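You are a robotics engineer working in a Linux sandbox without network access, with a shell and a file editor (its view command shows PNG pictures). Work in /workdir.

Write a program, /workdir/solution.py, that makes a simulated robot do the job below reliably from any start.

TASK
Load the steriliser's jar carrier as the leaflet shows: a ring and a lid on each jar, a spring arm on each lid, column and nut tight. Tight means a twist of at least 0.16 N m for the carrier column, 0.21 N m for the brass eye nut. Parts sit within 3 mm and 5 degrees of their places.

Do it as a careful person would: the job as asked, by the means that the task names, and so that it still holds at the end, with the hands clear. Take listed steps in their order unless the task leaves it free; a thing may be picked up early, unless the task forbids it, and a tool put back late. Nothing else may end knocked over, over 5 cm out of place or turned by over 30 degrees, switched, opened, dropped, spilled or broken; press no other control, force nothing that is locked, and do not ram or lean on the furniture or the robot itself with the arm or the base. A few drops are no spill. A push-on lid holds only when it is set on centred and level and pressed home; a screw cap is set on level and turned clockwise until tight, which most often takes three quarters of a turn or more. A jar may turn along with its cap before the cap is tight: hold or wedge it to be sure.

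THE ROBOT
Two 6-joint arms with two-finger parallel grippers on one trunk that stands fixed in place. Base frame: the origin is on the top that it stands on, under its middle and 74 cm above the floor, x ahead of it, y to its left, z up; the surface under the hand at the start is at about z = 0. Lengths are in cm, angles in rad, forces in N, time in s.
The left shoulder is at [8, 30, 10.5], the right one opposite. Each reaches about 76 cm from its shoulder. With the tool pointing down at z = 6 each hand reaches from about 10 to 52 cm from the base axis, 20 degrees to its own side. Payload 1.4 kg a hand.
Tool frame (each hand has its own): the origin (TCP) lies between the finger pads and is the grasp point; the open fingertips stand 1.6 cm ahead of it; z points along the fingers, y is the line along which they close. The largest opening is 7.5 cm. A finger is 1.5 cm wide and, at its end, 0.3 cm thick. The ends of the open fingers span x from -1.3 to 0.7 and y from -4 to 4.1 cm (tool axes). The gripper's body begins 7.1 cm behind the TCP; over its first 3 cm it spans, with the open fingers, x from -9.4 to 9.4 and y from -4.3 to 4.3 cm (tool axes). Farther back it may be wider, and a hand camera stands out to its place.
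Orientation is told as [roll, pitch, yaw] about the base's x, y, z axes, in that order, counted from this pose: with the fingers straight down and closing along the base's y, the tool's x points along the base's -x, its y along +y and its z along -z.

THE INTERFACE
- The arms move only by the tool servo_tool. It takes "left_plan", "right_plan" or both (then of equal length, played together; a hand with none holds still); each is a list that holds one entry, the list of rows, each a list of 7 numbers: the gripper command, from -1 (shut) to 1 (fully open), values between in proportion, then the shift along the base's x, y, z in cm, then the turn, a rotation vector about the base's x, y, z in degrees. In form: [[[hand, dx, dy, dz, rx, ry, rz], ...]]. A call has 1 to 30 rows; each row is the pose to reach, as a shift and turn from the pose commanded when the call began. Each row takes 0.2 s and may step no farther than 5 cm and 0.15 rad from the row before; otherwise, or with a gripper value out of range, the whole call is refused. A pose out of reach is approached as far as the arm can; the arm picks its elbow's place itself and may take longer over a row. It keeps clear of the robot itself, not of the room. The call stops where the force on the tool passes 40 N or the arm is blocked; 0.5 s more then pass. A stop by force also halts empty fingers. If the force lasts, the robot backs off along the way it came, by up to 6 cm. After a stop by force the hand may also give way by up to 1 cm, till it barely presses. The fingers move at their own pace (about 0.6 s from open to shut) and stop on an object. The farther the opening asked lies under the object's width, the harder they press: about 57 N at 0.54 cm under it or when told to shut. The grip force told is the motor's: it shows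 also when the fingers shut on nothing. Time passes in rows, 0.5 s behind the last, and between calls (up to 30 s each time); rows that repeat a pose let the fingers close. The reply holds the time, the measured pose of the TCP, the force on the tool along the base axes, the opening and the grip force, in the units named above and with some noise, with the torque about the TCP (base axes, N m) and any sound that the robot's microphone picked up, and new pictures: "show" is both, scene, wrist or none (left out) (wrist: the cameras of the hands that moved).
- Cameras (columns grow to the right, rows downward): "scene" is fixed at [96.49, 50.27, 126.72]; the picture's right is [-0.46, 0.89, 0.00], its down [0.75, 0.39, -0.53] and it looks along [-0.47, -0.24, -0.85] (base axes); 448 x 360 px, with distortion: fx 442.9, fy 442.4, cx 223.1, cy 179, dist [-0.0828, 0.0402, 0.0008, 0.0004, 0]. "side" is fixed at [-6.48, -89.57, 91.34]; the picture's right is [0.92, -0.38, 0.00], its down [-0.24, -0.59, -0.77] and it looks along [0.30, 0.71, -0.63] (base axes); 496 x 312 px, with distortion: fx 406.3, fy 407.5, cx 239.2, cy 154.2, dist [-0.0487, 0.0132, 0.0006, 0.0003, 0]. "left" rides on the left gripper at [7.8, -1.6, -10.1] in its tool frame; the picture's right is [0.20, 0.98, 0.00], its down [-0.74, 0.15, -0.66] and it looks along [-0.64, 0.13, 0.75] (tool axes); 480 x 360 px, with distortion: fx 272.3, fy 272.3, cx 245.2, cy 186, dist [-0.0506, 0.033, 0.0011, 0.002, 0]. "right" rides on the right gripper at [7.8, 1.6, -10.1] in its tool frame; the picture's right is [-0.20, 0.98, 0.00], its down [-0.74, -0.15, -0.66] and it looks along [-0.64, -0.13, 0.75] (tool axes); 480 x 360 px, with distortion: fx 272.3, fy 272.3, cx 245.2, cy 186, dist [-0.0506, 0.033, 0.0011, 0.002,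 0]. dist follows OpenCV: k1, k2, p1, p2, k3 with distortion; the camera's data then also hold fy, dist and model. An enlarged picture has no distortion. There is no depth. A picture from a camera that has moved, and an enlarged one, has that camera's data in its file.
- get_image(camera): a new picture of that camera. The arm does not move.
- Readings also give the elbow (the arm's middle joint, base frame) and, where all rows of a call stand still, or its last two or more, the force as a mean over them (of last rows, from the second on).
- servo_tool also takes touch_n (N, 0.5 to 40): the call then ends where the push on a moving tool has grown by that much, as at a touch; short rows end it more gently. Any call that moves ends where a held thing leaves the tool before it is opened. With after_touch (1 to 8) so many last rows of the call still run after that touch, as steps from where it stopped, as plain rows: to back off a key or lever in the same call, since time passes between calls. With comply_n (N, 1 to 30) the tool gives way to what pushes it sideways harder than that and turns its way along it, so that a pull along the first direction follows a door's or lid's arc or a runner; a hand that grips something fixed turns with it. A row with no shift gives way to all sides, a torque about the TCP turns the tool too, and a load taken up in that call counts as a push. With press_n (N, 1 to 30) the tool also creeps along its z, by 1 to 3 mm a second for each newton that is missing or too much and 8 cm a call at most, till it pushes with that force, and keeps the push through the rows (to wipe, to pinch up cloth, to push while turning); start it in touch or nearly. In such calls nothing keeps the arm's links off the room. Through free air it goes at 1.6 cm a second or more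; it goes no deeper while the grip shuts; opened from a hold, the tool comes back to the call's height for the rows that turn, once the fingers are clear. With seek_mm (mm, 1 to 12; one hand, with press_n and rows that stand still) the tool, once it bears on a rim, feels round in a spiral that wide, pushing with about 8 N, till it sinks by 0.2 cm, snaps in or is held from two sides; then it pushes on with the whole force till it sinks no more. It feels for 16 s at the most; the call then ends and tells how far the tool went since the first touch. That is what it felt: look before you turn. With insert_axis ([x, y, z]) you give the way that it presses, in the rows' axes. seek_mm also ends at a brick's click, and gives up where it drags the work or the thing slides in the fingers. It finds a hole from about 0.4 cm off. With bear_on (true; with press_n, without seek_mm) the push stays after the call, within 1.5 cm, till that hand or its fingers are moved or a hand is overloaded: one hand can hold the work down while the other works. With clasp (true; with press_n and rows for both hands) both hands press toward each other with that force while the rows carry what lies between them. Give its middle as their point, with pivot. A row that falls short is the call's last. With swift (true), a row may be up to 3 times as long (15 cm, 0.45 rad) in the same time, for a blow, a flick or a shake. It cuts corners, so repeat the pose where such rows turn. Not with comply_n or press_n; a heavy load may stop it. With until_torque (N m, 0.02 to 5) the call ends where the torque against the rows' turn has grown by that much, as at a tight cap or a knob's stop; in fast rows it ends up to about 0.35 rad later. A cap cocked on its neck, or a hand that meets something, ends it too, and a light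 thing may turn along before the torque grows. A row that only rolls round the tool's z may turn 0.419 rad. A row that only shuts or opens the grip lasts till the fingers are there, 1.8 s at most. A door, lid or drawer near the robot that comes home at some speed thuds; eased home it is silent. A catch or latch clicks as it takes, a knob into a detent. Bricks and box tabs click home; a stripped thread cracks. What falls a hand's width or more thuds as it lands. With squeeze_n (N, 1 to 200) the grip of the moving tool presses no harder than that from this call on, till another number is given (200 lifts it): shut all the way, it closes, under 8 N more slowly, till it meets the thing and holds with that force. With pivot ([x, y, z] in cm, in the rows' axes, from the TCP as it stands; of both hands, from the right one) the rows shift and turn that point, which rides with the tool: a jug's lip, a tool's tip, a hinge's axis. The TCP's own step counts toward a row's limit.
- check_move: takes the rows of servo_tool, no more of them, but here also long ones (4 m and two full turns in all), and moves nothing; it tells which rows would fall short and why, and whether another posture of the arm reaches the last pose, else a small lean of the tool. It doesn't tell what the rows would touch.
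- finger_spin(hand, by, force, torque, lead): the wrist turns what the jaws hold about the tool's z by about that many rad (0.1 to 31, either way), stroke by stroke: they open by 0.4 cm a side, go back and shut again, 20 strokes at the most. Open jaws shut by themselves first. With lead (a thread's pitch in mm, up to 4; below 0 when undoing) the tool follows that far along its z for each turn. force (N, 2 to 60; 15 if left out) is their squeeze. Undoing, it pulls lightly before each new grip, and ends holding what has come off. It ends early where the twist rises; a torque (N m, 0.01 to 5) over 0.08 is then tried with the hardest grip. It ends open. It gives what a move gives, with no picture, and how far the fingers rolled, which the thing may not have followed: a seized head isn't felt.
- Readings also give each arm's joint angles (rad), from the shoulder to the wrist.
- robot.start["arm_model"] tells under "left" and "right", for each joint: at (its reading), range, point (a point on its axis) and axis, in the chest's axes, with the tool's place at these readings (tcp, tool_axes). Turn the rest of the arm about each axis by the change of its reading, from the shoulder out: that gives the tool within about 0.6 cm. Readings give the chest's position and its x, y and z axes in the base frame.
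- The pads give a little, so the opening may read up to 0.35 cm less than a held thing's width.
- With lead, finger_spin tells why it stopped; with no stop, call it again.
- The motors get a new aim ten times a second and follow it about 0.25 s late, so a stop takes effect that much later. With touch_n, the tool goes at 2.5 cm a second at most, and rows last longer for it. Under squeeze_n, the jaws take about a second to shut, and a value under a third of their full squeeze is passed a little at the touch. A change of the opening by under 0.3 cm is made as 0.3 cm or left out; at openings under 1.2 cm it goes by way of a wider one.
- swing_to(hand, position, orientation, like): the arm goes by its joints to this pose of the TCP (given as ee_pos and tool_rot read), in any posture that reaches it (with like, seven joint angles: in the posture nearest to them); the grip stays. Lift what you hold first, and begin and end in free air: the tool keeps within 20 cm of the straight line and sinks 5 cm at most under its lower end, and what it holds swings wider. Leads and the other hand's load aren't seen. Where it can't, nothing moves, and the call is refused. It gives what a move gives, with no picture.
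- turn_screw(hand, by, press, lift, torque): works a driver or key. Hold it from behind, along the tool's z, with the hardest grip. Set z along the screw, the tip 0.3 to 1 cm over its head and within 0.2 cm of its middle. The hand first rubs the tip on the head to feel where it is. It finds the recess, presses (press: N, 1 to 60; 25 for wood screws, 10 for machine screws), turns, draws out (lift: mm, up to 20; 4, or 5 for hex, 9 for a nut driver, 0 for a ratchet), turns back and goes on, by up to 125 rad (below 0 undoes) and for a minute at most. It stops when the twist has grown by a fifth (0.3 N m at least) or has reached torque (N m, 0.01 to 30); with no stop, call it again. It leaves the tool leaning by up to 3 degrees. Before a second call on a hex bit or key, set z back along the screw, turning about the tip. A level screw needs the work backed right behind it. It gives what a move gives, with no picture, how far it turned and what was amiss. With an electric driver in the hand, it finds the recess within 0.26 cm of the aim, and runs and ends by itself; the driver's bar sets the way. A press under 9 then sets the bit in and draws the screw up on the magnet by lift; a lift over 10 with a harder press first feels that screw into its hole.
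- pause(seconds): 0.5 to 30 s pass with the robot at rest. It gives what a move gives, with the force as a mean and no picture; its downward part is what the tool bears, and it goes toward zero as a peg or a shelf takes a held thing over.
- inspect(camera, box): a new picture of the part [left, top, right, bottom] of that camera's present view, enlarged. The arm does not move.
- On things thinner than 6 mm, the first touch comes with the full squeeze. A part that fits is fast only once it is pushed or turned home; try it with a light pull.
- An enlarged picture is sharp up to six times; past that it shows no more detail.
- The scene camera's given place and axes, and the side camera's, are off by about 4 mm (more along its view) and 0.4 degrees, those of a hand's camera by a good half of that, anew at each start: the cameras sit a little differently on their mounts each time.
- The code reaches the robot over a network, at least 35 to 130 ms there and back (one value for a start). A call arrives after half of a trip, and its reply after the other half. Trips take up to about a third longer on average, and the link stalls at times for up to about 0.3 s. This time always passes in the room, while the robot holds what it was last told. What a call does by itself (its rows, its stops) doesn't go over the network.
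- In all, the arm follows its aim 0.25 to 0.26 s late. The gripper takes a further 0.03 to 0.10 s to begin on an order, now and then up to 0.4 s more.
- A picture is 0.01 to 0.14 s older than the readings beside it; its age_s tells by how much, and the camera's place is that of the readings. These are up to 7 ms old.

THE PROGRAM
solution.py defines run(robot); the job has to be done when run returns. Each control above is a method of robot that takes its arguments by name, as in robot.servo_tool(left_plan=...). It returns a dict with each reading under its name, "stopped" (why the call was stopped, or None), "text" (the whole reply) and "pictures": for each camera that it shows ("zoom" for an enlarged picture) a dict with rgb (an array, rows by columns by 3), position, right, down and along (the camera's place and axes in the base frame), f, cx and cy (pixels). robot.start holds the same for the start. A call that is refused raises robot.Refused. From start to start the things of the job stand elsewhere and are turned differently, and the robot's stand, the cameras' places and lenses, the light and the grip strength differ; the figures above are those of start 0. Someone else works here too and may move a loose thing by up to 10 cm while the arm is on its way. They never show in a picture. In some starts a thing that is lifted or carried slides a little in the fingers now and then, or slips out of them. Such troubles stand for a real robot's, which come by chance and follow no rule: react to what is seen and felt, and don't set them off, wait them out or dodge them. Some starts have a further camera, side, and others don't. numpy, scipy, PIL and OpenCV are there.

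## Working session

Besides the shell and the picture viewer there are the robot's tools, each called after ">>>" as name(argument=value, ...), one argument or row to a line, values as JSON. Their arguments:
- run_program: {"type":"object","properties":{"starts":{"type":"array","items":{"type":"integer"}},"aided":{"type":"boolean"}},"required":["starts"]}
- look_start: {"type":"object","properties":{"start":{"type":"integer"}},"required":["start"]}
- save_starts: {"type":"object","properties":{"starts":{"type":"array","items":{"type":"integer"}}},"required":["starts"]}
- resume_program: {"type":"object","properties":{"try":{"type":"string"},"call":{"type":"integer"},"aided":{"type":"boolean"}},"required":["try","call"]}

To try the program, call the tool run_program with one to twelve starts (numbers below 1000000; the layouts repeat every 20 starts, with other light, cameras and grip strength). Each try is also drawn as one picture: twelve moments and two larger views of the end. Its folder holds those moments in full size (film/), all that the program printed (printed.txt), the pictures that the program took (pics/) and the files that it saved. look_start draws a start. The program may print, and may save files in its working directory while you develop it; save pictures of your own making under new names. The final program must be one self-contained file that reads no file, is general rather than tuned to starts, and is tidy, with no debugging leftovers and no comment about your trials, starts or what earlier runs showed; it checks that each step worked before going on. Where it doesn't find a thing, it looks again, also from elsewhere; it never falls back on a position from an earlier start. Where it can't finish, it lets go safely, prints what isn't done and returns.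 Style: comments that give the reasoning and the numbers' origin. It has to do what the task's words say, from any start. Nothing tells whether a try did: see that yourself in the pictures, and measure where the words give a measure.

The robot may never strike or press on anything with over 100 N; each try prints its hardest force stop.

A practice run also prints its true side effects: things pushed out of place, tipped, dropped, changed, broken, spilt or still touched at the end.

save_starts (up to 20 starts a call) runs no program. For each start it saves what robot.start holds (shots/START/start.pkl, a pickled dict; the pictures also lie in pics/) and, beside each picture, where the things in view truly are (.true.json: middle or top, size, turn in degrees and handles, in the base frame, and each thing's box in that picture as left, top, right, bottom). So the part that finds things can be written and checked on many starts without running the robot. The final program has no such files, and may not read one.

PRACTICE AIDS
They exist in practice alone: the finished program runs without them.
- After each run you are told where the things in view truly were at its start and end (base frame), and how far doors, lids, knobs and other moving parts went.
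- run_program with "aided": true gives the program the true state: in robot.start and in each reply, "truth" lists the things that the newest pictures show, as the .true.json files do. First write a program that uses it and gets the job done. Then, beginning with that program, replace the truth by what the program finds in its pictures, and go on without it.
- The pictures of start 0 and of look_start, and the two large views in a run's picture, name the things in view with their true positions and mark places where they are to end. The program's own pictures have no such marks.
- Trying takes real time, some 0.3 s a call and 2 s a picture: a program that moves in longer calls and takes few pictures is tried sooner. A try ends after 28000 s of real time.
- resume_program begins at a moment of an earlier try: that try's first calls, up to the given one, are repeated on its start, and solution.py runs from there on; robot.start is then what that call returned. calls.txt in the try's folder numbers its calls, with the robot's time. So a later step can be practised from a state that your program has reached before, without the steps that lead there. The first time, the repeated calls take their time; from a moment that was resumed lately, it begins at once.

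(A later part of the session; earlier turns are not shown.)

```bash
cd /workdir; cat src/a_geo.py src/b_arm.py
```

```text
import itertools

import cv2
import numpy as np
from scipy.optimize import least_squares
from scipy.spatial import cKDTree
from scipy.spatial.transform import Rotation

X, Y, Z = np.eye(3)
DEG = np.pi / 180
DOWN = np.diag([-1.0, 1.0, -1.0])  # the tool's axes at roll = pitch = yaw = 0


class Failed(Exception):
    """A step could not be done; the text says which."""


# ---------------------------------------------------------------- geometry

def norm(v):
    return np.linalg.norm(v, axis=-1)


def unit(v):
    return v / np.maximum(norm(v), 1e-12)[..., None]


def cross(a, b):
    return a[..., [1, 2, 0]] * b[..., [2, 0, 1]] - a[..., [2, 0, 1]] * b[..., [1, 2, 0]]


def flat(v):
    return v * [1, 1, 0]


def heading(angle):
    return np.array([np.cos(angle), np.sin(angle), 0.0])


def bearing(v):
    return np.arctan2(v[1], v[0])


def wrap(angle, period=2 * np.pi):
    return (angle + period / 2) % period - period / 2


def between(a, b):
    return np.arctan2(norm(cross(a, b)), a @ b)


def rot(vector):
    return cv2.Rodrigues(np.asarray(vector, float))[0]


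def rotvec(matrix):
    return cv2.Rodrigues(np.ascontiguousarray(matrix[:3, :3]))[0].ravel()


def swing(a, b):
    """The shortest rotation that takes direction a to direction b."""
    return rot(unit(cross(a, b)) * between(a, b))


def frame(position=(0, 0, 0), rotation=np.eye(3)):
    pose = np.eye(4)
    pose[:3, :3], pose[:3, 3] = rotation, position
    return pose


def inverse(pose):
    return frame(-pose[:3, :3].T @ pose[:3, 3], pose[:3, :3].T)


def place(pose, points):
    return np.asarray(points, float) @ pose[:3, :3].T + pose[:3, 3]


def shifted(pose, shift):
    return frame(pose[:3, 3] + shift, pose[:3, :3])


def turned(pose, rotation, pivot):
    return frame(pivot - rotation @ pivot, rotation) @ pose


def nudged(pose, step):
    """The pose after a small shift and turn (6 numbers) in its own axes."""
    return pose @ frame(step[:3], rot(step[3:6]))


def blend(a, b, share):
    turn = rot(rotvec(b[:3, :3] @ a[:3, :3].T) * share)
    return frame(a[:3, 3] + (b[:3, 3] - a[:3, 3]) * share, turn @ a[:3, :3])


def circle(radius, height, count=48):
    angle = (np.arange(count) + 0.5) * 2 * np.pi / count
    return np.c_[radius * np.cos(angle), radius * np.sin(angle), np.full(count, height)]


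class View:
    """A picture, freed of lens distortion, with the pose of its camera."""

    def __init__(self, picture):
        self.focal = np.array([picture["f"], picture.get("fy", picture["f"])])
        self.centre = np.array([picture["cx"], picture["cy"]])
        self.rgb = np.ascontiguousarray(picture["rgb"])
        if "dist" in picture:
            lens = np.diag([*self.focal, 1.0])
            lens[:2, 2] = self.centre
            maps = cv2.initUndistortRectifyMap(lens, np.asarray(picture["dist"], float), None, lens,
                                               self.rgb.shape[1::-1], cv2.CV_32FC1)
            self.rgb = cv2.remap(self.rgb, *maps, cv2.INTER_CUBIC, borderMode=cv2.BORDER_REPLICATE)
        axes = np.c_[picture["right"], picture["down"], picture["along"]]
        self.pose = frame(picture["position"], Rotation.from_matrix(axes).as_matrix())
        self.size = np.array(self.rgb.shape[1::-1])
        self.free = np.ones(self.rgb.shape[:2], np.uint8)  # 0 where the hand hides the room
        self.slopes = {}

    def pixels(self, points, pose=None):
        local = place(inverse(self.pose if pose is None else pose), points)
        return local[..., :2] / np.maximum(local[..., 2:], 0.1) * self.focal + self.centre

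    def rays(self, pixels, pose=None):
        local = (np.asarray(pixels, float) - self.centre) / self.focal
        local = np.concatenate([local, np.ones_like(local[..., :1])], -1)
        return local @ (self.pose if pose is None else pose)[:3, :3].T

    def at_height(self, pixels, height, pose=None):
        rays, eye = self.rays(pixels, pose), (self.pose if pose is None else pose)[:3, 3]
        return eye + rays * ((height - eye[2]) / np.minimum(rays[..., 2:], -1e-3))

    def sample(self, image, pixels, mode=cv2.INTER_LINEAR):
        grid = np.asarray(pixels, np.float32)
        values = cv2.remap(image, grid.reshape(-1, grid.shape[-2], 2), None, mode)
        return values.reshape(grid.shape[:-1] + image.shape[2:])

    def sees(self, pixels):
        return self.sample(self.free, pixels, cv2.INTER_NEAREST) > 0

    def from_above(self, middle, half, step):
        """The level square round a point as seen from above: colours, what of it shows, points."""
        side = np.arange(-half, half + step / 2, step)
        points = np.stack(np.broadcast_arrays(middle[0] + side[None], middle[1] + side[:, None], middle[2]), -1)
        pixels = self.pixels(points)
        return self.sample(self.rgb, pixels), self.sees(pixels), points


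# ---------------------------------------------------------------- the arms

OPENING = 7.5
JOINTS = [0, 1, 3, 4, 5, 6]  # the third of the seven readings belongs to no joint
# How far (rad) a joint stays behind its aim through friction, measured by stepping each one.
FRICTION = np.array([11, 16, 17, 20, 21, 15]) / 1000
SCATTER = 0.0025  # by this much it changes from one move to the next
STIFFNESS = np.array([80, 80, 80, 10, 10, 10]) * 100  # N cm per rad, from the joints' lag against a push
# What the readings don't know of: the joints' zeros, how far the middle four sag for each cm of
# the hand's lever, a tilt of the foot, a shift of the wrist and one of the foot. The usual values
# and their spread come from calibrating on many pictures of the plate.
USUAL_ERRORS = np.r_[0, 0.01, [0] * 4, 0, 5e-5, 7e-4, 8e-4, 0, -0.01, [0] * 6]
ERROR_SPREAD = np.r_[0.02, 0.015, 0.02, [0.04] * 3, 5e-5, 1.5e-4, 3e-4, 3e-4, 0.012, 0.012, [0.08] * 3, 0.7, 0.7, 0.25]
# Corners of one finger in the tool's axes, y counted from its inner face, measured in pictures
# that one hand took of the other: a straight edge on the camera's side, a wide fin on the other.
FINGER = np.array([[0.7, -0.05, 1.6], [0.7, 0.4, 1.6], [-0.8, -0.05, 1.6], [-0.8, 0.4, 1.6], [0.7, 2.5, -5.2],
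                   [0.7, 2.5, -7.5], [0.7, 0.0, -7.5], [-9.5, -0.05, -5.7], [-9.5, 2.5, -7.5]])


class Arm:
    """One arm: its kinematics, corrected by calibration, and moves that allow for joint friction."""

    def __init__(self, robot, side):
        self.robot, self.side = robot, side
        model, chest = robot.start["arm_model"][side], np.array(robot.start["chest position"])
        self.zero = np.array(model["at"])[JOINTS]
        self.limits = np.array(model["range"])[JOINTS].T
        self.points = np.array(model["point"])[JOINTS] + chest
        self.axes = unit(np.array(model["axis"])[JOINTS])
        self.tool = frame(model["tcp"] + chest, Rotation.from_matrix(np.transpose(model["tool_axes"])).as_matrix())
        self.foot = flat(self.points[0])
        self.errors = USUAL_ERRORS
        self.mount = np.eye(4)  # where the camera truly sits, seen from where it is said to sit
        self.grip = 1.0
        self.held, self.hold = None, None  # the part in the fingers, and its pose in the tool's axes
        self.q = self.zero
        self.read(robot.start)
        self.slack, self.way = FRICTION.copy(), np.zeros(6)  # each joint's friction, and how it last turned
        self.spread = np.tile(np.diag([0.0, 0.003 ** 2]), (6, 1, 1))
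        self.forget_aim()

    # -- kinematics

    def chain(self, q):
        """The tool's pose as the motors read it, with a point and the direction of each joint's axis."""
        rotation, origin, points, axes = np.eye(3), np.zeros(3), np.empty((6, 3)), np.empty((6, 3))
        for i in range(6):
            points[i], axes[i] = rotation @ self.points[i] + origin, rotation @ self.axes[i]
            rotation = rotation @ rot(self.axes[i] * (q[i] - self.zero[i]))
            origin = points[i] - rotation @ self.points[i]
        return frame(origin, rotation) @ self.tool, points, axes

    def true_chain(self, q, errors=None):
        errors = self.errors if errors is None else errors
        pose, points, axes = self.chain(q + errors[:6])
        sweeps = cross(axes, pose[:3, 3] - points)
        sag = np.r_[0, errors[6:10], 0] * cross(axes, points - place(pose, -10 * Z))[:, 2]
        tilt = np.r_[errors[10:12], 0]
        wrist = np.c_[axes[4], cross(axes[5], axes[4]), axes[5]]
        shift = sag @ sweeps + cross(tilt, pose[:3, 3] - self.foot) + wrist @ errors[12:15] + errors[15:]
        return frame(pose[:3, 3] + shift, rot(sag @ axes + tilt) @ pose[:3, :3]), points, axes

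    @property
    def pose(self):
        return self.true_chain(self.q)[0]

    @property
    def tip(self):
        return self.pose[:3, 3]

    def solve(self, goal, seed=None, chain=None, margin=0.035):
        """Joint angles for a pose, kept a friction band off the joints' ends; None if out of reach."""
        chain, q = chain or self.true_chain, self.q if seed is None else seed
        last = np.inf
        for step in range(40):
            pose, points, axes = chain(q)
            miss = np.r_[goal[:3, 3] - pose[:3, 3], 20 * rotvec(goal[:3, :3] @ pose[:3, :3].T)]
            if norm(miss) < 0.003 and (step or np.all(np.abs(q - self.limits.mean(0))
                                                      < np.ptp(self.limits, axis=0) / 2 - margin)):
                return q
            if step > 5 and norm(miss) > 0.98 * last:
                break
            last = norm(miss)
            jacobian = np.r_[cross(axes, pose[:3, 3] - points).T, 20 * axes.T]
            change = np.linalg.solve(jacobian.T @ jacobian + 0.05 * np.eye(6), jacobian.T @ miss)
            q = np.clip(q + change / max(1, np.abs(change).max() / 0.6),
                        self.limits[0] + margin, self.limits[1] - margin)
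        return None

    def posture(self, goal):
        """Joint angles for a pose, in the family of the arm's usual posture (elbow up, wrist unflipped)."""
        seed = np.array([0.0, 0.2, 1.6, 1.1, np.pi / 2, 0.0])
        wrist = place(goal, [-4.4, 0, -16.7])  # where the last two axes cross, by the arm's model
        seed[0] = bearing(wrist - self.foot) * self.axes[0][2]
        pose, _, axes = self.chain(seed)
        back = swing(goal[:3, 2], pose[:3, 2]) @ goal[:3, :3]
        seed[5] = np.clip(rotvec(back @ pose[:3, :3].T) @ axes[5], -2, 2)
        return self.solve(goal, seed)

    def leaning(self, position, lean=0.0, roll=0.0):
        """The tool at a position, leaning away from the shoulder and rolled about its own axis."""
        outward = rot(Z * bearing(position - self.foot))
        return frame(position, outward @ rot(-Y * lean) @ rot(Z * roll) @ DOWN)

    # -- readings

    def read(self, reply):
        reading = lambda name: np.array(reply[f"{self.side}_{name}"])
        self.told = frame(reading("ee_pos"), Rotation.from_euler("xyz", reading("tool_rot")).as_matrix() @ DOWN)
        angles = reading("joint angles")[JOINTS]
        exact = self.solve(self.told, angles, self.chain, -0.1)  # the pose is told more finely than the angles
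        self.q = angles if exact is None else exact
        self.width, self.force = float(reading("width")), reading("wrist_force")
        self.torque = reading("ft_torque")
        self.reply = reply
        return reply

    def forget_aim(self):
        """After a call that steers by itself, the aim is only known to lie near the joints."""
        self.aim = self.q.copy()
        self.spread[:, 0, :], self.spread[:, :, 0] = 0, 0
        self.spread[:, 0, 0] = FRICTION ** 2

    def learn_friction(self, before, last_aim, way):
        """Kalman update of the middle and the half width of each joint's friction band."""
        drift = 0.001 + 0.01 * min(np.abs(self.q - before).max(), 0.4)
        for j in range(6):
            miss = last_aim[j] - self.slack[j] * way[j] - self.q[j]
            # A miss beyond the friction's own scatter comes from a load, which shifts the whole band.
            self.spread[j] += np.diag([drift ** 2 + max(miss ** 2 - (2 * SCATTER) ** 2, 0), (0.4 * drift) ** 2])
            moved = (self.q[j] - before[j]) * way[j] > 0.002
            if abs(way[j]) == 1 and (moved or miss * way[j] > 0):
                row = np.array([1.0, way[j]])
                gain = self.spread[j] @ row / (row @ self.spread[j] @ row + SCATTER ** 2)
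                self.aim[j] -= gain[0] * miss
                self.slack[j] = np.clip(self.slack[j] + gain[1] * miss, 0.5 * FRICTION[j], 1.6 * FRICTION[j])
                self.spread[j] -= np.outer(gain, row @ self.spread[j])
        self.aim = np.clip(self.aim, self.q - self.slack, self.q + self.slack)

    # -- moves

    def send(self, aims, **options):
        """Command these joint aims, one a row, with rows put between where a step would be too long."""
        poses, last = [], self.aim
        for aim in aims:
            aim = np.clip(aim, self.limits[0] + 0.004, self.limits[1] - 0.004)
            a, b = self.chain(last)[0], self.chain(aim)[0]
            count = int(max(norm(b[:3, 3] - a[:3, 3]) / 4.5, norm(rotvec(b @ inverse(a))) / 0.135)) + 1
            poses += [last + (aim - last) * (i + 1) / count for i in range(count)]
            last = aim
        for batch in np.array_split(np.array(poses), (len(poses) + 29) // 30):
            start = self.chain(self.aim)[0]
            rows = [[self.grip, *(pose[:3, 3] - start[:3, 3]), *rotvec(pose @ inverse(start)) / DEG]
                    for pose in (self.chain(aim)[0] for aim in batch)]
            self.read(self.robot.servo_tool(**{self.side + "_plan": [np.array(rows).tolist()]}, **options))
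            self.aim = batch[-1].copy()
            if self.reply["stopped"]:
                self.forget_aim()
                return False
        return True

    def bias(self, q, push=0.0):
        """How far the aims must lead the joints to bear the held part and to push it down (N) as well."""
        pose, points, axes = self.chain(q)
        middle = place(pose @ self.hold, Z * self.held.height / 2) if self.held else pose[:3, 3]
        return cross(axes, middle - points)[:, 2] * ((self.held.weight if self.held else 0) - push) / STIFFNESS

    def follow(self, path, free=True, push=(0, 0), **options):
        """Move through these joint angles, each aim leading its joint by the friction band.

        The last row puts the aim back in the middle of the band, where the joint stays at rest.
        With free=False the tool may be held up by something, so the end says nothing about friction.
        push is the downward force at the start and the end of the way."""
        before, last, way, aims = self.q, self.q, np.zeros(6), []
        for q, force in zip(path, np.linspace(*push, len(path) + 1)[1:]):
            way = np.clip(way + (q - last) / 0.0007, -1, 1)
            bias = self.bias(q, force)
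            aims.append(q + bias + self.slack * way)
            last = q
        self.way = np.where(way == 0, self.way, way)
        if not self.send(aims + [aims[-1]] * 2 + [last + bias], **options):
            return False
        if np.abs(self.q - last).max() > 0.12:  # the robot ended the call early
            self.forget_aim()
            return False
        if free:
            self.aim -= bias
            self.learn_friction(before, aims[-1] - bias, way)
            self.aim += bias
        return True

    def straight(self, goals, step=1.5, start=None, seed=None):
        """Joint angles along straight lines through the poses; None if a part is out of reach."""
        path, last = [self.q if seed is None else seed], self.pose if start is None else start
        for goal in goals:
            length = max(norm(goal[:3, 3] - last[:3, 3]), 20 * norm(rotvec(goal @ inverse(last))))
            count = int(length / step) + 1
            for i in range(count):
                q = self.solve(blend(last, goal, (i + 1) / count), path[-1], margin=0.012)
                if q is None:
                    return None
                path.append(q)
            last = goal
        return path[1:]

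    def line(self, *goals, step=1.5, **options):
        path = self.straight(goals, step)
        if path is None:
            raise Failed(f"the {self.side} arm cannot reach along its way")
        return self.follow(path, **options)

    def miss(self, goal, point, twist):
        """The error of a point that rides with the tool, and what each joint does to it.

        Height counts half, a radian of tilt as 4 cm and one about the vertical as `twist` cm."""
        weights = np.array([1, 1, 0.5, 4, 4, twist])
        pose, points, axes = self.true_chain(self.q)
        return (weights * np.r_[place(goal, point) - place(pose, point), rotvec(goal @ inverse(pose))],
                weights[:, None] * np.r_[cross(axes, place(pose, point) - points).T, axes.T])

    def edge_to(self, goal, point=np.zeros(3), twist=1.0, **options):
        """One small move toward a pose. Each joint that moves adds its scatter, twice that if it
        turns back, so only those move that help."""
        miss, jacobian = self.miss(goal, point, twist)
        choices = []
        for used in itertools.product((0, 1), repeat=6):
            part = jacobian * used
            change = np.linalg.solve(part.T @ part + 0.3 * np.eye(6), part.T @ miss)
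            scatter = SCATTER * np.where(change * self.way < 0, 2, 1)
            beyond = np.any(np.abs(self.q + change - self.limits.mean(0)) > np.ptp(self.limits, axis=0) / 2 - 0.01)
            choices.append((np.sum((part @ change - miss) ** 2) + np.sum((part * scatter) ** 2) + beyond, change))
        change = min(choices[1:], key=lambda choice: choice[0])[1]
        steps = int(np.abs(change).max() / 0.02) + 1
        return self.follow([self.q + change * (i + 1) / steps for i in range(steps)], **options)

    def settle(self, goal, point=np.zeros(3), twist=1.0, within=0.1, tries=4):
        for _ in range(tries):
            if norm(self.miss(goal, point, twist)[0]) > within:
                self.edge_to(goal, point, twist)

    def open_to(self, width, rows=1, **options):
        self.grip = float(np.clip(2 * width / OPENING - 1, -1, 1))
        self.send([self.aim] * rows, **options)

    # -- the hand's camera

    def look(self, points=None):
        """The hand camera's view, at its calibrated pose; enlarged round the points, if any are given."""
        if points is None:
            picture = self.robot.get_image(camera=self.side)["pictures"][self.side]
        else:
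            whole = View(self.robot.start["pictures"][self.side])
            pixels = whole.pixels(points, self.camera)
            low, high = pixels.min(0), pixels.max(0)
            size = whole.size * np.clip(np.max((high - low) / whole.size), 1 / 6, 1)
            corner = np.clip((low + high - size) / 2, 0, whole.size - size)
            box = [int(round(v)) for v in (*corner, *(corner + size))]
            picture = self.robot.inspect(camera=self.side, box=box)["pictures"]["zoom"]
        view = View(picture)
        view.q, view.on_tool = self.q, inverse(self.told) @ view.pose
        view.pose = self.pose @ view.on_tool @ self.mount
        view.tool = self.pose
        self.hide_hand(view)
        return view

    @property
    def camera(self):
        start = self.robot.start
        told = frame(start[self.side + "_ee_pos"],
                     Rotation.from_euler("xyz", start[self.side + "_tool_rot"]).as_matrix() @ DOWN)
        return self.pose @ inverse(told) @ View(start["pictures"][self.side]).pose @ self.mount

    def hide_hand(self, view):
        body = np.array(list(itertools.product((0.7, -3), (-7, 7), (-6.5, -8.5))))
        fingers = [(FINGER + [0, self.width / 2, 0]) * [1, side, 1] for side in (1, -1)]
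        for corners in (body, *fingers):
            outline = cv2.convexHull(view.pixels(place(view.tool, corners)).round().astype(np.int32))
            cv2.fillConvexPoly(view.free, outline, 0)
```

```bash
cd /workdir; cat src/c_plate.py src/d_calibrate.py src/e_parts.py
```

```text
# ---------------------------------------------------------------- the carrier's plate

PLATE_TOP = 0.8
# The plate's holes, measured in pictures from above: a square grid, 2 to 9 cm from the middle.
PITCH = 1.2
HOLES = np.array([(i * PITCH, j * PITCH, PLATE_TOP) for i in range(-8, 9) for j in range(-8, 9)
                  if 2.0 < np.hypot(i, j) * PITCH < 9.0])


def find_holes(view, middle, half):
    """Pixels of dark round spots, 0.5 cm wide and lighter all round, at the plate's height."""
    step, reach = 0.06, 7
    colours, shown, points = view.from_above([*middle[:2], PLATE_TOP], half, step)
    level = np.log(colours.astype(np.float32).mean(2) + 8)
    smooth = cv2.GaussianBlur(level, (0, 0), 2)
    depth = cv2.morphologyEx(smooth, cv2.MORPH_BLACKHAT, cv2.getStructuringElement(cv2.MORPH_ELLIPSE, (13, 13)))
    shown = cv2.erode(shown.astype(np.uint8), np.ones((2 * reach + 1,) * 2), borderValue=0) > 0
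    down, across = np.mgrid[-reach:reach + 1, -reach:reach + 1]
    disc = np.hypot(down, across) <= reach + 0.5
    rim = disc & (np.hypot(down, across) > reach - 0.9)
    found = []
    for y, x in zip(*np.nonzero((depth == cv2.dilate(depth, np.ones((11, 11)))) & (depth > 0.1) & shown)):
        patch = level[y - reach:y + reach + 1, x - reach:x + reach + 1]
        low, around, high = np.percentile(patch[rim], [5, 50, 95])
        dip = around - smooth[y, x]
        if dip > 0.1 and low > around - 0.35 * dip and high < around + 0.5 * dip:
            weight = np.clip((around - patch) / dip - 0.3, 0, 0.5) * disc
            found.append(points[y, x] + step * np.array([(weight * across).sum(), (weight * down).sum(), 0])
                         / weight.sum())
    return view.pixels(np.reshape(found, (-1, 3)))


def grow_grid(spots):
    """The largest set of the points that forms a square grid of the holes' pitch, with grid indices."""
    tree = cKDTree(spots)
    pairs = tree.query_pairs(1.25 * PITCH, output_type="ndarray")
    links = spots[pairs[:, 1]] - spots[pairs[:, 0]]
    good = norm(links) > 0.75 * PITCH
    if good.sum() < 8:
        return None
    angle = np.angle(np.exp(4j * np.arctan2(links[good, 1], links[good, 0])).sum()) / 4
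    basis = PITCH * rot(Z * angle)[:2, :2]
    best = None
    for seed in np.argsort(-np.bincount(pairs[good].ravel(), minlength=len(spots)))[:12:3]:
        cells = (spots - spots[seed]) @ np.linalg.inv(basis).T
        for radius in (1.6, 2.5, 4, 6, 9, 13, 16):
            used = (norm(cells - cells.round()) < 0.22) & (norm(cells) < radius)
            if used.sum() < 4 or np.linalg.matrix_rank(cells[used].round()) < 2:
                break
            if used.sum() < 14:
                warp = np.linalg.lstsq(np.c_[spots[used], np.ones(used.sum())], cells[used].round(), rcond=None)[0]
                cells = np.c_[spots, np.ones(len(spots))] @ warp
            else:
                warp = cv2.findHomography(spots[used], cells[used].round())[0]
                if warp is None:
                    break
                cells = cv2.perspectiveTransform(spots[None], warp)[0]
        else:
            if best is None or used.sum() > len(best[0]):
                best = np.nonzero(used)[0], cells[used].round()
    return best


def fit_camera(view, points, pixels, guess, sureness):
    """The camera's pose among known points, held to a guess by its sureness (cm, rad)."""
    scale = np.repeat(sureness, 3)
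    noise = 0.15 * np.sqrt(view.focal[0] / 272)
    misfit = lambda step: np.r_[(view.pixels(points, nudged(guess, step)) - pixels).ravel() / noise, step / scale]
    fit = least_squares(misfit, np.zeros(6), loss="soft_l1", f_scale=1.5, x_scale=[1, 1, 1, 0.05, 0.05, 0.05])
    return nudged(guess, fit.x), np.median(np.abs(fit.fun[:-6]))


def find_plate(view, middle, half):
    """The plate's pose in a view that shows most of it, good for any error of the camera's pose."""
    pixels = find_holes(view, middle, half)
    grid = grow_grid(view.at_height(pixels, PLATE_TOP)[:, :2]) if len(pixels) > 30 else None
    if grid is None or len(grid[0]) < 30:
        return None
    pixels, cells = pixels[grid[0]], grid[1]
    # Only one place of the middle leaves every hole inside the pattern.
    middles = np.array(list(itertools.product(range(-6, 7), repeat=2))) + cells.mean(0).round()
    radii = norm(cells[None] - middles[:, None]) * PITCH
    inside = (radii > 2.0) & (radii < 9.0)
    second, first = np.argsort(inside.sum(1))[-2:]
    if inside[first].mean() < 0.95 or inside[first].sum() - inside[second].sum() < 2:
        return None
    pixels, points = pixels[inside[first]], (cells - middles[first])[inside[first]] * PITCH
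    seen = view.at_height(pixels, PLATE_TOP)[:, :2]
    a, b = (points - points.mean(0)) @ [1, 1j], (seen - seen.mean(0)) @ [1, 1j]
    rotation = rot(Z * np.angle(np.vdot(a, b)))
    plate = frame(np.r_[seen.mean(0), 0] - rotation @ np.r_[points.mean(0), 0], rotation)
    points = np.c_[points, np.full(len(points), PLATE_TOP)]
    camera, misfit = fit_camera(view, points, pixels, inverse(plate) @ view.pose, (5, 0.3))
    return view.pose @ inverse(camera) if misfit < 1.5 else None


def follow_plate(view, guess):
    """The plate's pose from whatever holes show, if it lies within half a pitch of the guess."""
    pixels = find_holes(view, guess[:3, 3], 10.5)
    spots = place(inverse(guess), view.at_height(pixels, guess[2, 3] + PLATE_TOP))[:, :2]
    if len(spots) < 12:
        return None
    shift = PITCH * np.angle(np.exp(2j * np.pi * spots / PITCH).sum(0)) / (2 * np.pi)
    gaps, index = cKDTree(HOLES[:, :2]).query(spots - shift)
    used = gaps < 0.25
    if used.sum() < max(12, 0.6 * len(spots)):
        return None
    camera, misfit = fit_camera(view, HOLES[index[used]], pixels[used], inverse(guess) @ view.pose, (0.3, 0.005))
    return view.pose @ inverse(camera) if misfit < 1.5 else None


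def calibrate(arm, views, plate=None):
    """Fit the arm's errors and its camera's mount to views of the plate; gives its pose and the misfit (cm).

    Each view carries the camera's pose among the plate's holes, which owes nothing to the readings.
    A given plate pose is kept, which puts both arms into one frame."""
    # The camera's mount is off by 2 mm and a quarter of a degree, says the data sheet.
    expected = np.r_[ERROR_SPREAD, [0.15] * 3, [0.004] * 3, [5, 5, 0.3] if plate is None else [1e-3, 1e-3, 1e-5]]
    if plate is None:
        plate = frame(flat(views[0].plate[:3, 3]), rot(Z * bearing(views[0].plate[:3, 0])))
    measured = [inverse(same_way(view.plate, plate)) @ view.pose for view in views]

    def unpack(scaled):
        values = scaled * expected
        return (USUAL_ERRORS + values[:-9], nudged(np.eye(4), values[-9:-3]),
                nudged(plate, [*values[-3:-1], 0, 0, 0, values[-1]]))

    def misfit(scaled):
        errors, mount, where = unpack(scaled)
        rows = []
        for view, camera in zip(views, measured):
            tool = arm.true_chain(view.q, errors)[0]
            seen = where @ camera @ inverse(view.on_tool @ mount)
            rows += [(tool[:3, 3] - seen[:3, 3]) / 0.05, rotvec(tool @ inverse(seen)) / (0.12 * DEG)]
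        return np.r_[np.ravel(rows), scaled]

    fit = least_squares(misfit, np.zeros(len(expected)), max_nfev=15)
    arm.errors, arm.mount, where = unpack(fit.x)
    return where, 0.05 * np.sqrt(np.mean(fit.fun[:-len(expected)] ** 2))


def same_way(pose, like):
    """The pose of a thing with four equal sides, counted from the side that is nearest to another pose's."""
    quarters = round(wrap(bearing(like[:3, 0]) - bearing(pose[:3, 0])) / (np.pi / 2))
    return pose @ frame(rotation=rot(Z * quarters * np.pi / 2))


# ---------------------------------------------------------------- the parts

def edges(points, tangents, first, second, crease):
    """Samples of a shape's edges: point, tangent, the normals of the two faces, and whether it
    shows anywhere (a crease) or only on the outline."""
    columns = np.broadcast_arrays(*(np.asarray(a, float) for a in (points, tangents, first, second)))
    table = np.concatenate(columns, -1).reshape(-1, 12)
    return np.c_[table, np.full(len(table), crease)]


def rim(radius, height, first, second, crease=False, count=48):
    """A round edge between two faces, whose normals are given as (outward, upward)."""
    out = circle(1, 0, count)
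    return edges(out * radius + Z * height, cross(Z, out),
                 out * first[0] + Z * first[1], out * second[0] + Z * second[1], crease)


def wall(radius, low, high, rows, sides=48, crease=False):
    """The upright edges of a prism; with many sides, the outline of a cylinder."""
    out = circle(1, 0, sides)
    heights = np.linspace(low, high, 2 * rows + 1)[1::2, None, None]
    half = rot(Z * np.pi / sides)
    return edges(out * radius + Z * heights, Z, out @ half, out @ half.T, crease)


def bar(start, end, first, second, count, crease=False):
    start, end = np.array(start, float), np.array(end, float)
    return edges(np.linspace(start, end, 2 * count + 1)[1::2], unit(end - start), first, second, crease)


def moved(table, pose):
    vectors = table[:, :12].reshape(-1, 4, 3) @ pose[:3, :3].T
    vectors[:, 0] += pose[:3, 3]
    return np.c_[vectors.reshape(-1, 12), table[:, 12]]


def repeated(table, times):
    return np.concatenate([moved(table, frame(rotation=rot(Z * 2 * np.pi * i / times))) for i in range(times)])


OUT, IN, UP, UNDER = (1, 0), (-1, 0), (0, 1), (0, -1)


class Part:
    """A thing on the table. Its pose has the origin in the middle of its foot and z along its axis.

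    The outer sizes are the data sheet's; the others were measured in enlarged pictures."""
    radius = height = 0.0
    weight = 0.0  # N, from how far the wrist sags under it
    tint = (0, 0, 0)  # the mix of log red, green and blue that is higher inside the outline than round it
    outline = details = np.empty((0, 13))
    # How it is taken: across this width with this force, the fingertips reaching down to
    # `tips` above its foot, and the pads' middle, `inset` behind the tips, on its axis.
    width = squeeze = tips = inset = 0.0
    twist = 0.7  # how much a radian about its axis counts, in cm

    def __init__(self, pose):
        self.pose = pose

    @property
    def solids(self):
        """Cylinders (radius, from, to) that contain it."""
        return [(self.radius, 0, self.height)]

    @property
    def middle(self):
        return place(self.pose, Z * self.height / 2)

    @property
    def axis(self):
        return self.pose[:3, 2]

    @property
    def hull(self):
        return np.concatenate([circle(radius, height, 12) for radius, *ends in self.solids for height in ends])

    def distance(self, points):
        local, gaps = place(inverse(self.pose), points), []
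        for radius, low, high in self.solids:
            beyond = np.stack([norm(local[..., :2]) - radius, np.abs(local[..., 2] - (low + high) / 2) - (high - low) / 2], -1)
            gaps.append(norm(np.maximum(beyond, 0)) + np.minimum(beyond.max(-1), 0))
        return np.min(gaps, 0)

    def grip(self, azimuth, lean):
        """The tool's pose in the part's axes; it leans about the line along which the fingers close."""
        if abs(lean) > 37 * DEG:  # from the side, to stand it up
            return frame(Z * self.waist, rot(Z * azimuth) @ rot(-Y * lean) @ DOWN) @ frame(-0.5 * Z)
        height = self.tips + self.inset * np.cos(lean) + 0.7 * abs(np.sin(lean))  # a tip is 1.4 cm wide
        return frame(Z * height, rot(Z * azimuth) @ rot(-Y * lean) @ DOWN) @ frame((self.inset - 1.6) * Z)


class Plate(Part):
    name, radius, height = "carrier base", 10.0, 2.0
    cups = np.array([[4.55, 4.55, PLATE_TOP], [-4.55, 4.55, PLATE_TOP], [-4.55, -4.55, PLATE_TOP], [4.55, -4.55, PLATE_TOP]])
    details = np.r_[rim(10, PLATE_TOP, OUT, UP, True, 96),
                    repeated(moved(np.r_[rim(3.0, 2, OUT, UP), rim(2.8, 2, IN, UP)], frame(flat(cups[0]))), 4)]


class Jar(Part):
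    name, radius, height, weight, tint = "jar", 2.7, 7.0, 1.2, (1, -1, 0)
    width, squeeze, tips, inset = 5.4, 25, 3.3, 1.4
    shoulder, neck = 6.1, 2.0
    solids = [(radius, 0, shoulder), (neck, shoulder, height)]
    outline = np.r_[rim(2.33, 0.5, OUT, UNDER), wall(2.33, 0.5, 4.8, 10), rim(2.33, 4.8, OUT, UP)]  # the filling
    details = np.r_[rim(2.7, 0.15, OUT, UNDER), wall(2.7, 0, shoulder, 14), rim(2.7, shoulder, OUT, UP),
                    rim(neck, 7.0, OUT, UP), wall(neck, shoulder, 7.0, 3)]


class Ring(Part):
    name, radius, height, tint = "ring", 2.8, 0.3, (1.0, 0, -0.7)
    width, squeeze, tips, inset = 5.6, 2, -0.35, 0.5
    outline = np.r_[rim(2.8, 0, OUT, UNDER), rim(2.8, 0.3, OUT, UP), rim(2.1, 0, IN, UNDER), rim(2.1, 0.3, IN, UP)]


class Lid(Part):
    name, radius, height, weight, tint = "lid", 2.7, 1.3, 0.3, (-1.5, 3, -1.5)
    width, squeeze, tips, inset = 5.4, 15, 0.2, 0.45
    outline = np.r_[rim(2.7, 0, OUT, UNDER), rim(2.7, 1.04, OUT, UP)]
    details = np.r_[rim(2.13, 0.8, OUT, UP, True), rim(2.3, 0, OUT, UNDER), rim(1.31, 1.22, OUT, UP, True, 24)]


class Spring(Part):
    name, radius, height, weight, tint = "spring", 7.45, 1.4, 0.5, (0, -0.4, -0.6)
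    width, squeeze, tips, inset, twist = 2.8, 30, 0.45, 0.5, 6.0
    solids = [(radius, 0, 0.28), (1.4, 0, height)]
    outline = repeated(np.r_[bar((1.9, 0.56, 0.28), (5.4, 0.56, 0.28), Y, Z, 8),
                             bar((1.9, -0.56, 0.28), (5.4, -0.56, 0.28), -Y, Z, 8),
                             bar((1.9, 0.56, 0), (5.4, 0.56, 0), Y, -Z, 8),
                             bar((1.9, -0.56, 0), (5.4, -0.56, 0), -Y, -Z, 8),
                             moved(np.r_[rim(1.07, 0.28, OUT, UP, count=18), rim(1.07, 0, OUT, UNDER, count=18)],
                                   frame(6.4 * X))], 4)
    details = np.r_[rim(1.4, 1.4, OUT, UP, True, 32), rim(0.44, 1.4, IN, UP, True, 16)]


class Column(Part):
    name, radius, height, weight = "column", 1.45, 10.6, 2.0
    width, squeeze, tips, inset, waist = 2.85, 35, 4.0, 1.4, 5.2
    body = 6.6
    solids = [(radius, 0, body), (0.3, body, height)]
    details = np.r_[wall(1.443, 0, body, 14, 6, True),
                    repeated(bar((1.25, -0.72, 0), (1.25, 0.72, 0), X, -Z, 5, True), 6),
                    repeated(bar((1.25, -0.72, body), (1.25, 0.72, body), X, Z, 5, True), 6),
                    wall(0.3, body + 0.8, 10.5, 10), rim(0.3, 10.6, OUT, UP, count=12)]


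class Nut(Part):
    name, radius, height, weight, tint = "eye nut", 1.45, 4.4, 0.8, (0, 1, -1)
    width, squeeze, tips, inset, waist = 2.8, 30, 0.3, 0.8, 1.1
    eye = 3.18
    outline = np.r_[rim(0.98, 0, OUT, UNDER, count=24), rim(1.4, 0.47, OUT, UNDER, count=32), wall(1.4, 0.47, 1.68, 5),
                    rim(1.4, 1.68, OUT, (0.6, 0.8), count=32),
                    moved(np.concatenate([rim(1.02 + 0.2 * np.cos(a), 0.2 * np.sin(a), heading(a - np.pi / 16),
                                              heading(a + np.pi / 16), count=32) for a in np.arange(16) * np.pi / 8]),
                          frame(eye * Z, rot(X * np.pi / 2)))]
```

```bash
cd /workdir; cat src/f_fit.py src/g_room.py src/h_job.py
```

```text
# ---------------------------------------------------------------- fitting a part's edges to pictures

def showing(table, pose, view):
    """The samples of a shape that show in a view, their pixels, and the outward normals there."""
    table = moved(table, pose)
    sight = view.pose[:3, 3] - table[:, :3]
    first, second = np.sum(table[:, 6:9] * sight, 1) > 0, np.sum(table[:, 9:12] * sight, 1) > 0
    index = np.nonzero((first != second) | (first & second & (table[:, 12] > 0)))[0]
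    table, sight = table[index], sight[index]
    pixels = view.pixels(table[:, :3])
    across = cross(table[:, 3:6], sight)
    across *= np.where(np.sum(across * (table[:, 6:9] + table[:, 9:12]), 1) < 0, -1, 1)[:, None]
    normals = unit((across @ view.pose[:3, :3])[:, :2])
    free = view.sees(pixels) if len(index) else []
    return index[free], table[free, :3], pixels[free], normals[free]


def contrast(view, pixels, normals, blur, tint, tinted):
    """How well the picture has an edge across these places, from 0 to 1; 0.5 for a step of 12 %.

    The tinted ones must have more of the tint inside; for the others any change of colour counts."""
    if blur not in view.slopes:
        level = cv2.GaussianBlur(np.log(view.rgb.astype(np.float32) + 20), (0, 0), blur)
        view.slopes[blur] = [cv2.Sobel(level, cv2.CV_32F, *way, scale=blur / 3.2) for way in ((1, 0), (0, 1))]
    right, down = (view.sample(slope, pixels) for slope in view.slopes[blur])
    across = right * normals[..., :1] + down * normals[..., 1:]
    along = down * normals[..., :1] - right * normals[..., 1:]
    # Shadows and gloss change the brightness but hardly the hue, which therefore counts double.
    change = lambda slope: norm(2 * slope - 1.4 * slope.mean(-1, keepdims=True))
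    step = np.where(tinted, -across @ tint - 0.7 * np.abs(along @ tint), change(across) - 0.7 * change(along))
    step = np.maximum(step, 0) * view.sees(pixels)
    return step / (step + 0.12)


def fit_edges(kind, pose, views, doubt, reaches=(0.6, 0.4, 0.25, 0.15, 0.1, 0.06), anchor=None):
    """Pull a part's pose onto the edges in the views; gives the pose and how well they agree (0 to 1).

    doubt tells how far (cm, rad; the part's own axes, about its middle) it may be from the anchor pose."""
    middle = frame(Z * kind.height / 2)
    anchor = pose if anchor is None else anchor
    for reach in reaches:
        rows, misses, weights, agreement = [], [], [], []
        centred = pose @ middle
        # Details lie close to each other and would be mistaken from afar.
        table = kind.outline if reach > 0.2 and len(kind.outline) else np.r_[kind.outline, kind.details]
        for view in views:
            index, points, pixels, normals = showing(table, pose, view)
            if len(points) < 8:
                continue
            scale = view.focal[0] / norm(centred[:3, 3] - view.pose[:3, 3])  # pixels per cm
            span = max(reach * scale, 2.5)
            offsets = np.linspace(-span, span, 21)
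            places = pixels[:, None] + offsets[:, None] * normals[:, None]
            strength = contrast(view, places, normals[:, None], 1.2 if span < 12 else 2.0,
                                kind.tint, index[:, None] < len(kind.outline))
            peak = np.zeros_like(strength, bool)
            peak[:, 1:-1] = (strength[:, 1:-1] >= strength[:, :-2]) & (strength[:, 1:-1] > strength[:, 2:])
            rated = strength * peak * np.exp(-(offsets / span) ** 2)
            at = np.clip(rated.argmax(1), 1, 19)
            before, top, after = (strength[np.arange(len(at)), at + i] for i in (-1, 0, 1))
            found = offsets[at] + np.clip((after - before) / np.maximum(4 * top - 2 * before - 2 * after, 1e-6),
                                          -0.5, 0.5) * span / 10
            base = view.pixels(points)
            steps = [centred @ nudged(np.eye(4), step) @ inverse(centred) for step in 1e-4 * np.eye(6)]
            rows.append(np.stack([np.sum((view.pixels(place(step, points)) - base) * normals, 1)
                                  for step in steps], 1) / 1e-4 / scale)
            misses.append(found / scale)
            weights.append((top * (rated.max(1) > 0)) ** 2)
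            agreement.append(strength[:, 10])
        if not rows:
            return pose, 0.0
        rows, misses, weights = np.concatenate(rows), np.concatenate(misses), np.concatenate(weights)
        back = inverse(centred) @ anchor @ middle
        back, firmness = np.r_[back[:3, 3], rotvec(back)], 1 / np.square(doubt)
        step, noise = np.zeros(6), 0.02 + 0.4 * reach
        for tolerance in (reach, 0.6 * reach, 0.35 * reach, 0.25 * reach):
            trust = weights / (1 + ((misses - rows @ step) / tolerance) ** 2) ** 2 / noise ** 2
            step = np.linalg.solve((rows.T * trust) @ rows + np.diag(firmness),
                                   (rows.T * trust) @ misses + firmness * back)
        pose = nudged(centred, step) @ inverse(middle)
    return pose, float(np.mean(np.concatenate(agreement)))


# ---------------------------------------------------------------- getting about

MAT_TOP = 0.8
TALLEST = 8.5  # a jar that stands askew on a mat
# The hand behind the fingers as balls (x, y, z, radius) in the tool's axes: its body, the camera
# of either hand with its bracket, and the wrist's motors.
HAND = np.array([[x, y, -8.2, 1.6] for x in (-7.8, -4.4, -0.9) for y in (-2.8, 0, 2.8)]
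                + [[7.8, -1.6, -10.3, 1.9], [7.8, 1.6, -10.3, 1.9], [3.5, 0, -11, 1.8]]
                + [[-4.4, 0, -12, 3.3], [-4.4, 0, -16.7, 3.8], [-8.4, 0, -16.7, 3.8]])
# One finger likewise, y counted from its inner face, in rows from the tip to the root of the fin.
FINGER_BALLS = np.array([[x, radius, z, radius] for z, fin, radius, count in
                         ((1.4, -0.5, 0.2, 2), (0.5, -1.2, 0.3, 3), (-0.6, -2.0, 0.4, 3), (-2.0, -3.0, 0.55, 4),
                          (-3.6, -4.3, 0.8, 4), (-5.2, -6.4, 1.05, 4), (-6.8, -8.4, 1.25, 4))
                         for x in np.linspace(fin, 0.7 - radius, count)])


def finger_balls(width):
    one = FINGER_BALLS + [0, width / 2, 0, 0]
    return np.r_[one, one * [1, -1, 1, 1]]


class Room:
    """What is known to stand on the table, and ways for the arms that keep clear of it."""

    def __init__(self, arms):
        self.arms, self.parts = arms, []
        self.floor = TALLEST  # until the table has been surveyed, anything may stand anywhere

    def clearance(self, arm, poses, balls, skip=(), floor=None):
        """For each pose of an arm's tool, the least gap between these balls and anything else."""
        points = np.einsum("pij,bj->pbi", np.array(poses)[:, :3], np.c_[balls[:, :3], np.ones(len(balls))])
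        gaps = [points[..., 2] - (self.floor if floor is None else floor)]
        gaps += [part.distance(points) for part in self.parts if part not in skip]
        gaps.append(norm(points[..., :2]) - 4)  # the robot's pole
        for other in self.arms:
            if other is arm:
                gaps.append(norm(points - arm.foot - Z * np.clip(points[..., 2:], 0, 11)) - 5.5)
            else:  # the robot's own guard stops an arm well before it meets the other one
                pose, joints, _ = other.true_chain(other.q)
                line = np.r_[[other.foot], joints[1:], [pose[:3, 3]]]
                line = np.linspace(line[:-1], line[1:], 5).reshape(-1, 3)
                gaps.append(cKDTree(line).query(points)[0] - 12)
        return (np.min(gaps, 0) - balls[:, 3]).min(1)

    @staticmethod
    def raised(arm, q, height):
        """Joint angles with the TCP at least this high, drawn in or leaning outward as far as it takes."""
        pose = arm.true_chain(q)[0]
        if pose[2, 3] >= height:
            return q
        outward = unit(flat(pose[:3, 3] - arm.foot))
        for lean, inward in sorted(itertools.product(range(0, 36, 5), (0, 2, 4, 7, 10)), key=lambda c: c[0] + 2 * c[1]):
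            goal = frame(flat(pose[:3, 3]) + Z * height - outward * inward,
                         rot(cross(outward, Z) * lean * DEG) @ pose[:3, :3])
            found = arm.solve(goal, q)
            if found is not None:
                return found
        return None

    def travel(self, arm, goal):
        """Go to these joint angles by the lowest way that leaves 2 cm to everything."""
        balls = np.r_[HAND, finger_balls(arm.width)]
        if arm.held:
            balls = np.r_[balls, np.c_[place(arm.hold, arm.held.hull), np.full(len(arm.held.hull), 0.3)]]
        best = None
        for height in (0, 8, 11, 14, 17, 20, 23):
            stops = [arm.q, self.raised(arm, arm.q, height), self.raised(arm, goal, height), goal]
            if any(q is None for q in stops):
                continue
            path = [a + (b - a) * share for a, b in zip(stops, stops[1:]) if np.any(a != b)
                    for share in np.linspace(0, 1, int(np.abs(b - a) @ [12, 10, 8, 5, 4, 4]) + 2)[1:]] or [goal]
            poses = np.array([arm.true_chain(q)[0] for q in [arm.q] + path])
            gaps = self.clearance(arm, poses, balls, [arm.held])
            # Next to either end the way needs no more room than that end has.
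            needed = np.minimum(2.0, np.minimum(*(gaps[end] + 0.3 * norm(poses[:, :3, 3] - poses[end, :3, 3])
                                                  for end in (0, -1))))
            spare = (gaps - needed).min()
            if best is None or spare > best[0]:
                best = spare, path
            if spare > -0.1:
                break
        if best[0] < -1.2:
            raise Failed(f"there is no clear way for the {arm.side} arm")
        for _ in range(3):
            arm.follow(best[1])
            if np.abs(arm.q - goal).max() < 0.12:
                return
            rest = np.argmin([norm(q - arm.q) for q in best[1]])
            best = best[0], best[1][rest:]
        raise Failed(f"the {arm.side} arm was held up on its way")


# ---------------------------------------------------------------- the job

class Job:
    def __init__(self, robot):
        self.robot = robot
        self.left, self.right = Arm(robot, "left"), Arm(robot, "right")
        self.room = Room((self.left, self.right))
        self.plate = None

    def go(self, arm, pose):
        q = arm.posture(pose)
        if q is None:
            raise Failed(f"the {arm.side} arm cannot reach {pose[:3, 3].round()}")
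        self.room.travel(arm, q)

    def overlook(self, arm, direction, reach=24.0, height=20.0, lean=15 * DEG, roll=0.0):
        self.go(arm, arm.leaning(arm.foot + reach * heading(direction) + Z * height, lean, roll))

    def park(self, arm):
        self.overlook(arm, np.sign(arm.foot[1]) * 65 * DEG)

    # -- calibration

    def spot_plate(self):
        """Look round with the left hand till the plate is found; gives its rough middle."""
        for reach, direction in itertools.product((20, 32), (-20, 15, -50, 45)):
            self.overlook(self.left, direction * DEG, reach, 17 if reach < 25 else 15, 8 * DEG)
            found = find_plate(self.left.look(), self.left.tip + 10 * heading(direction * DEG), 26)
            if found is not None:
                return flat(found[:3, 3])
        raise Failed("the carrier base was not found")

    def calibration_postures(self, arm, middle, count):
        """Postures that show the plate and differ as much as they can, in an order that makes short ways."""
        draw, found = np.random.default_rng(0), []
        eye = inverse(arm.pose) @ arm.camera
        outward = rot(Z * bearing(middle - arm.foot))
        for _ in range(1500):
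            lean, side, roll, distance = draw.uniform([-15, -35, -112, 24], [35, 35, 112, 42])
            tool = outward @ rot(-Y * lean * DEG) @ rot(X * side * DEG) @ rot(Z * roll * DEG) @ DOWN
            sight = tool @ eye[:3, :3] @ unit(np.array([0, -0.25, 1]))  # above the fingertips
            pose = frame(middle - distance * sight - tool @ eye[:3, 3], tool)
            # The leaflet stands beyond the plate; near the foot the hand would meet its own arm.
            reach = norm(flat(place(pose, HAND[:, :3]) - arm.foot))
            if (sight[2] < -0.6 and 13 < reach.min() and reach.max() < max(42, norm(middle - arm.foot) - 8)
                    and self.room.clearance(arm, [pose], np.r_[HAND, finger_balls(OPENING)])[0] > 2):
                q = arm.posture(pose)
                found += [] if q is None else [q]
            if len(found) > 6 * count:
                break
        chosen = found[:1]
        while len(chosen) < min(count, len(found)):
            chosen.append(max(found, key=lambda q: norm(np.array(chosen) - q).min()))
        return sorted(chosen, key=lambda q: q[5])

    def plate_views(self, arm, middle, count):
        views = []
        for q in self.calibration_postures(arm, middle, count):
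            self.room.travel(arm, q)
            view = arm.look(middle + circle(Plate.radius + 1, PLATE_TOP))
            view.plate = find_plate(view, middle, 15)
            views += [] if view.plate is None else [view]
        return views

    def calibrate_arms(self):
        """Learn from pictures of the plate where the hands truly are; again if it was moved meanwhile."""
        for _ in range(3):
            views = self.plate_views(self.left, self.spot_plate(), 12)
            if len(views) >= 7:
                pose, misfit = calibrate(self.left, views)
                print(f"left arm calibrated on {len(views)} views, misfit {10 * misfit:.2f} mm")
                if misfit < 0.1:
                    break
        else:
            raise Failed("the left arm could not be calibrated")
        self.plate = Plate(pose)
        self.park(self.left)
        views = self.plate_views(self.right, pose[:3, 3], 8)
        misfit = calibrate(self.right, views, pose)[1]
        print(f"right arm calibrated on {len(views)} views, misfit {10 * misfit:.2f} mm")
```

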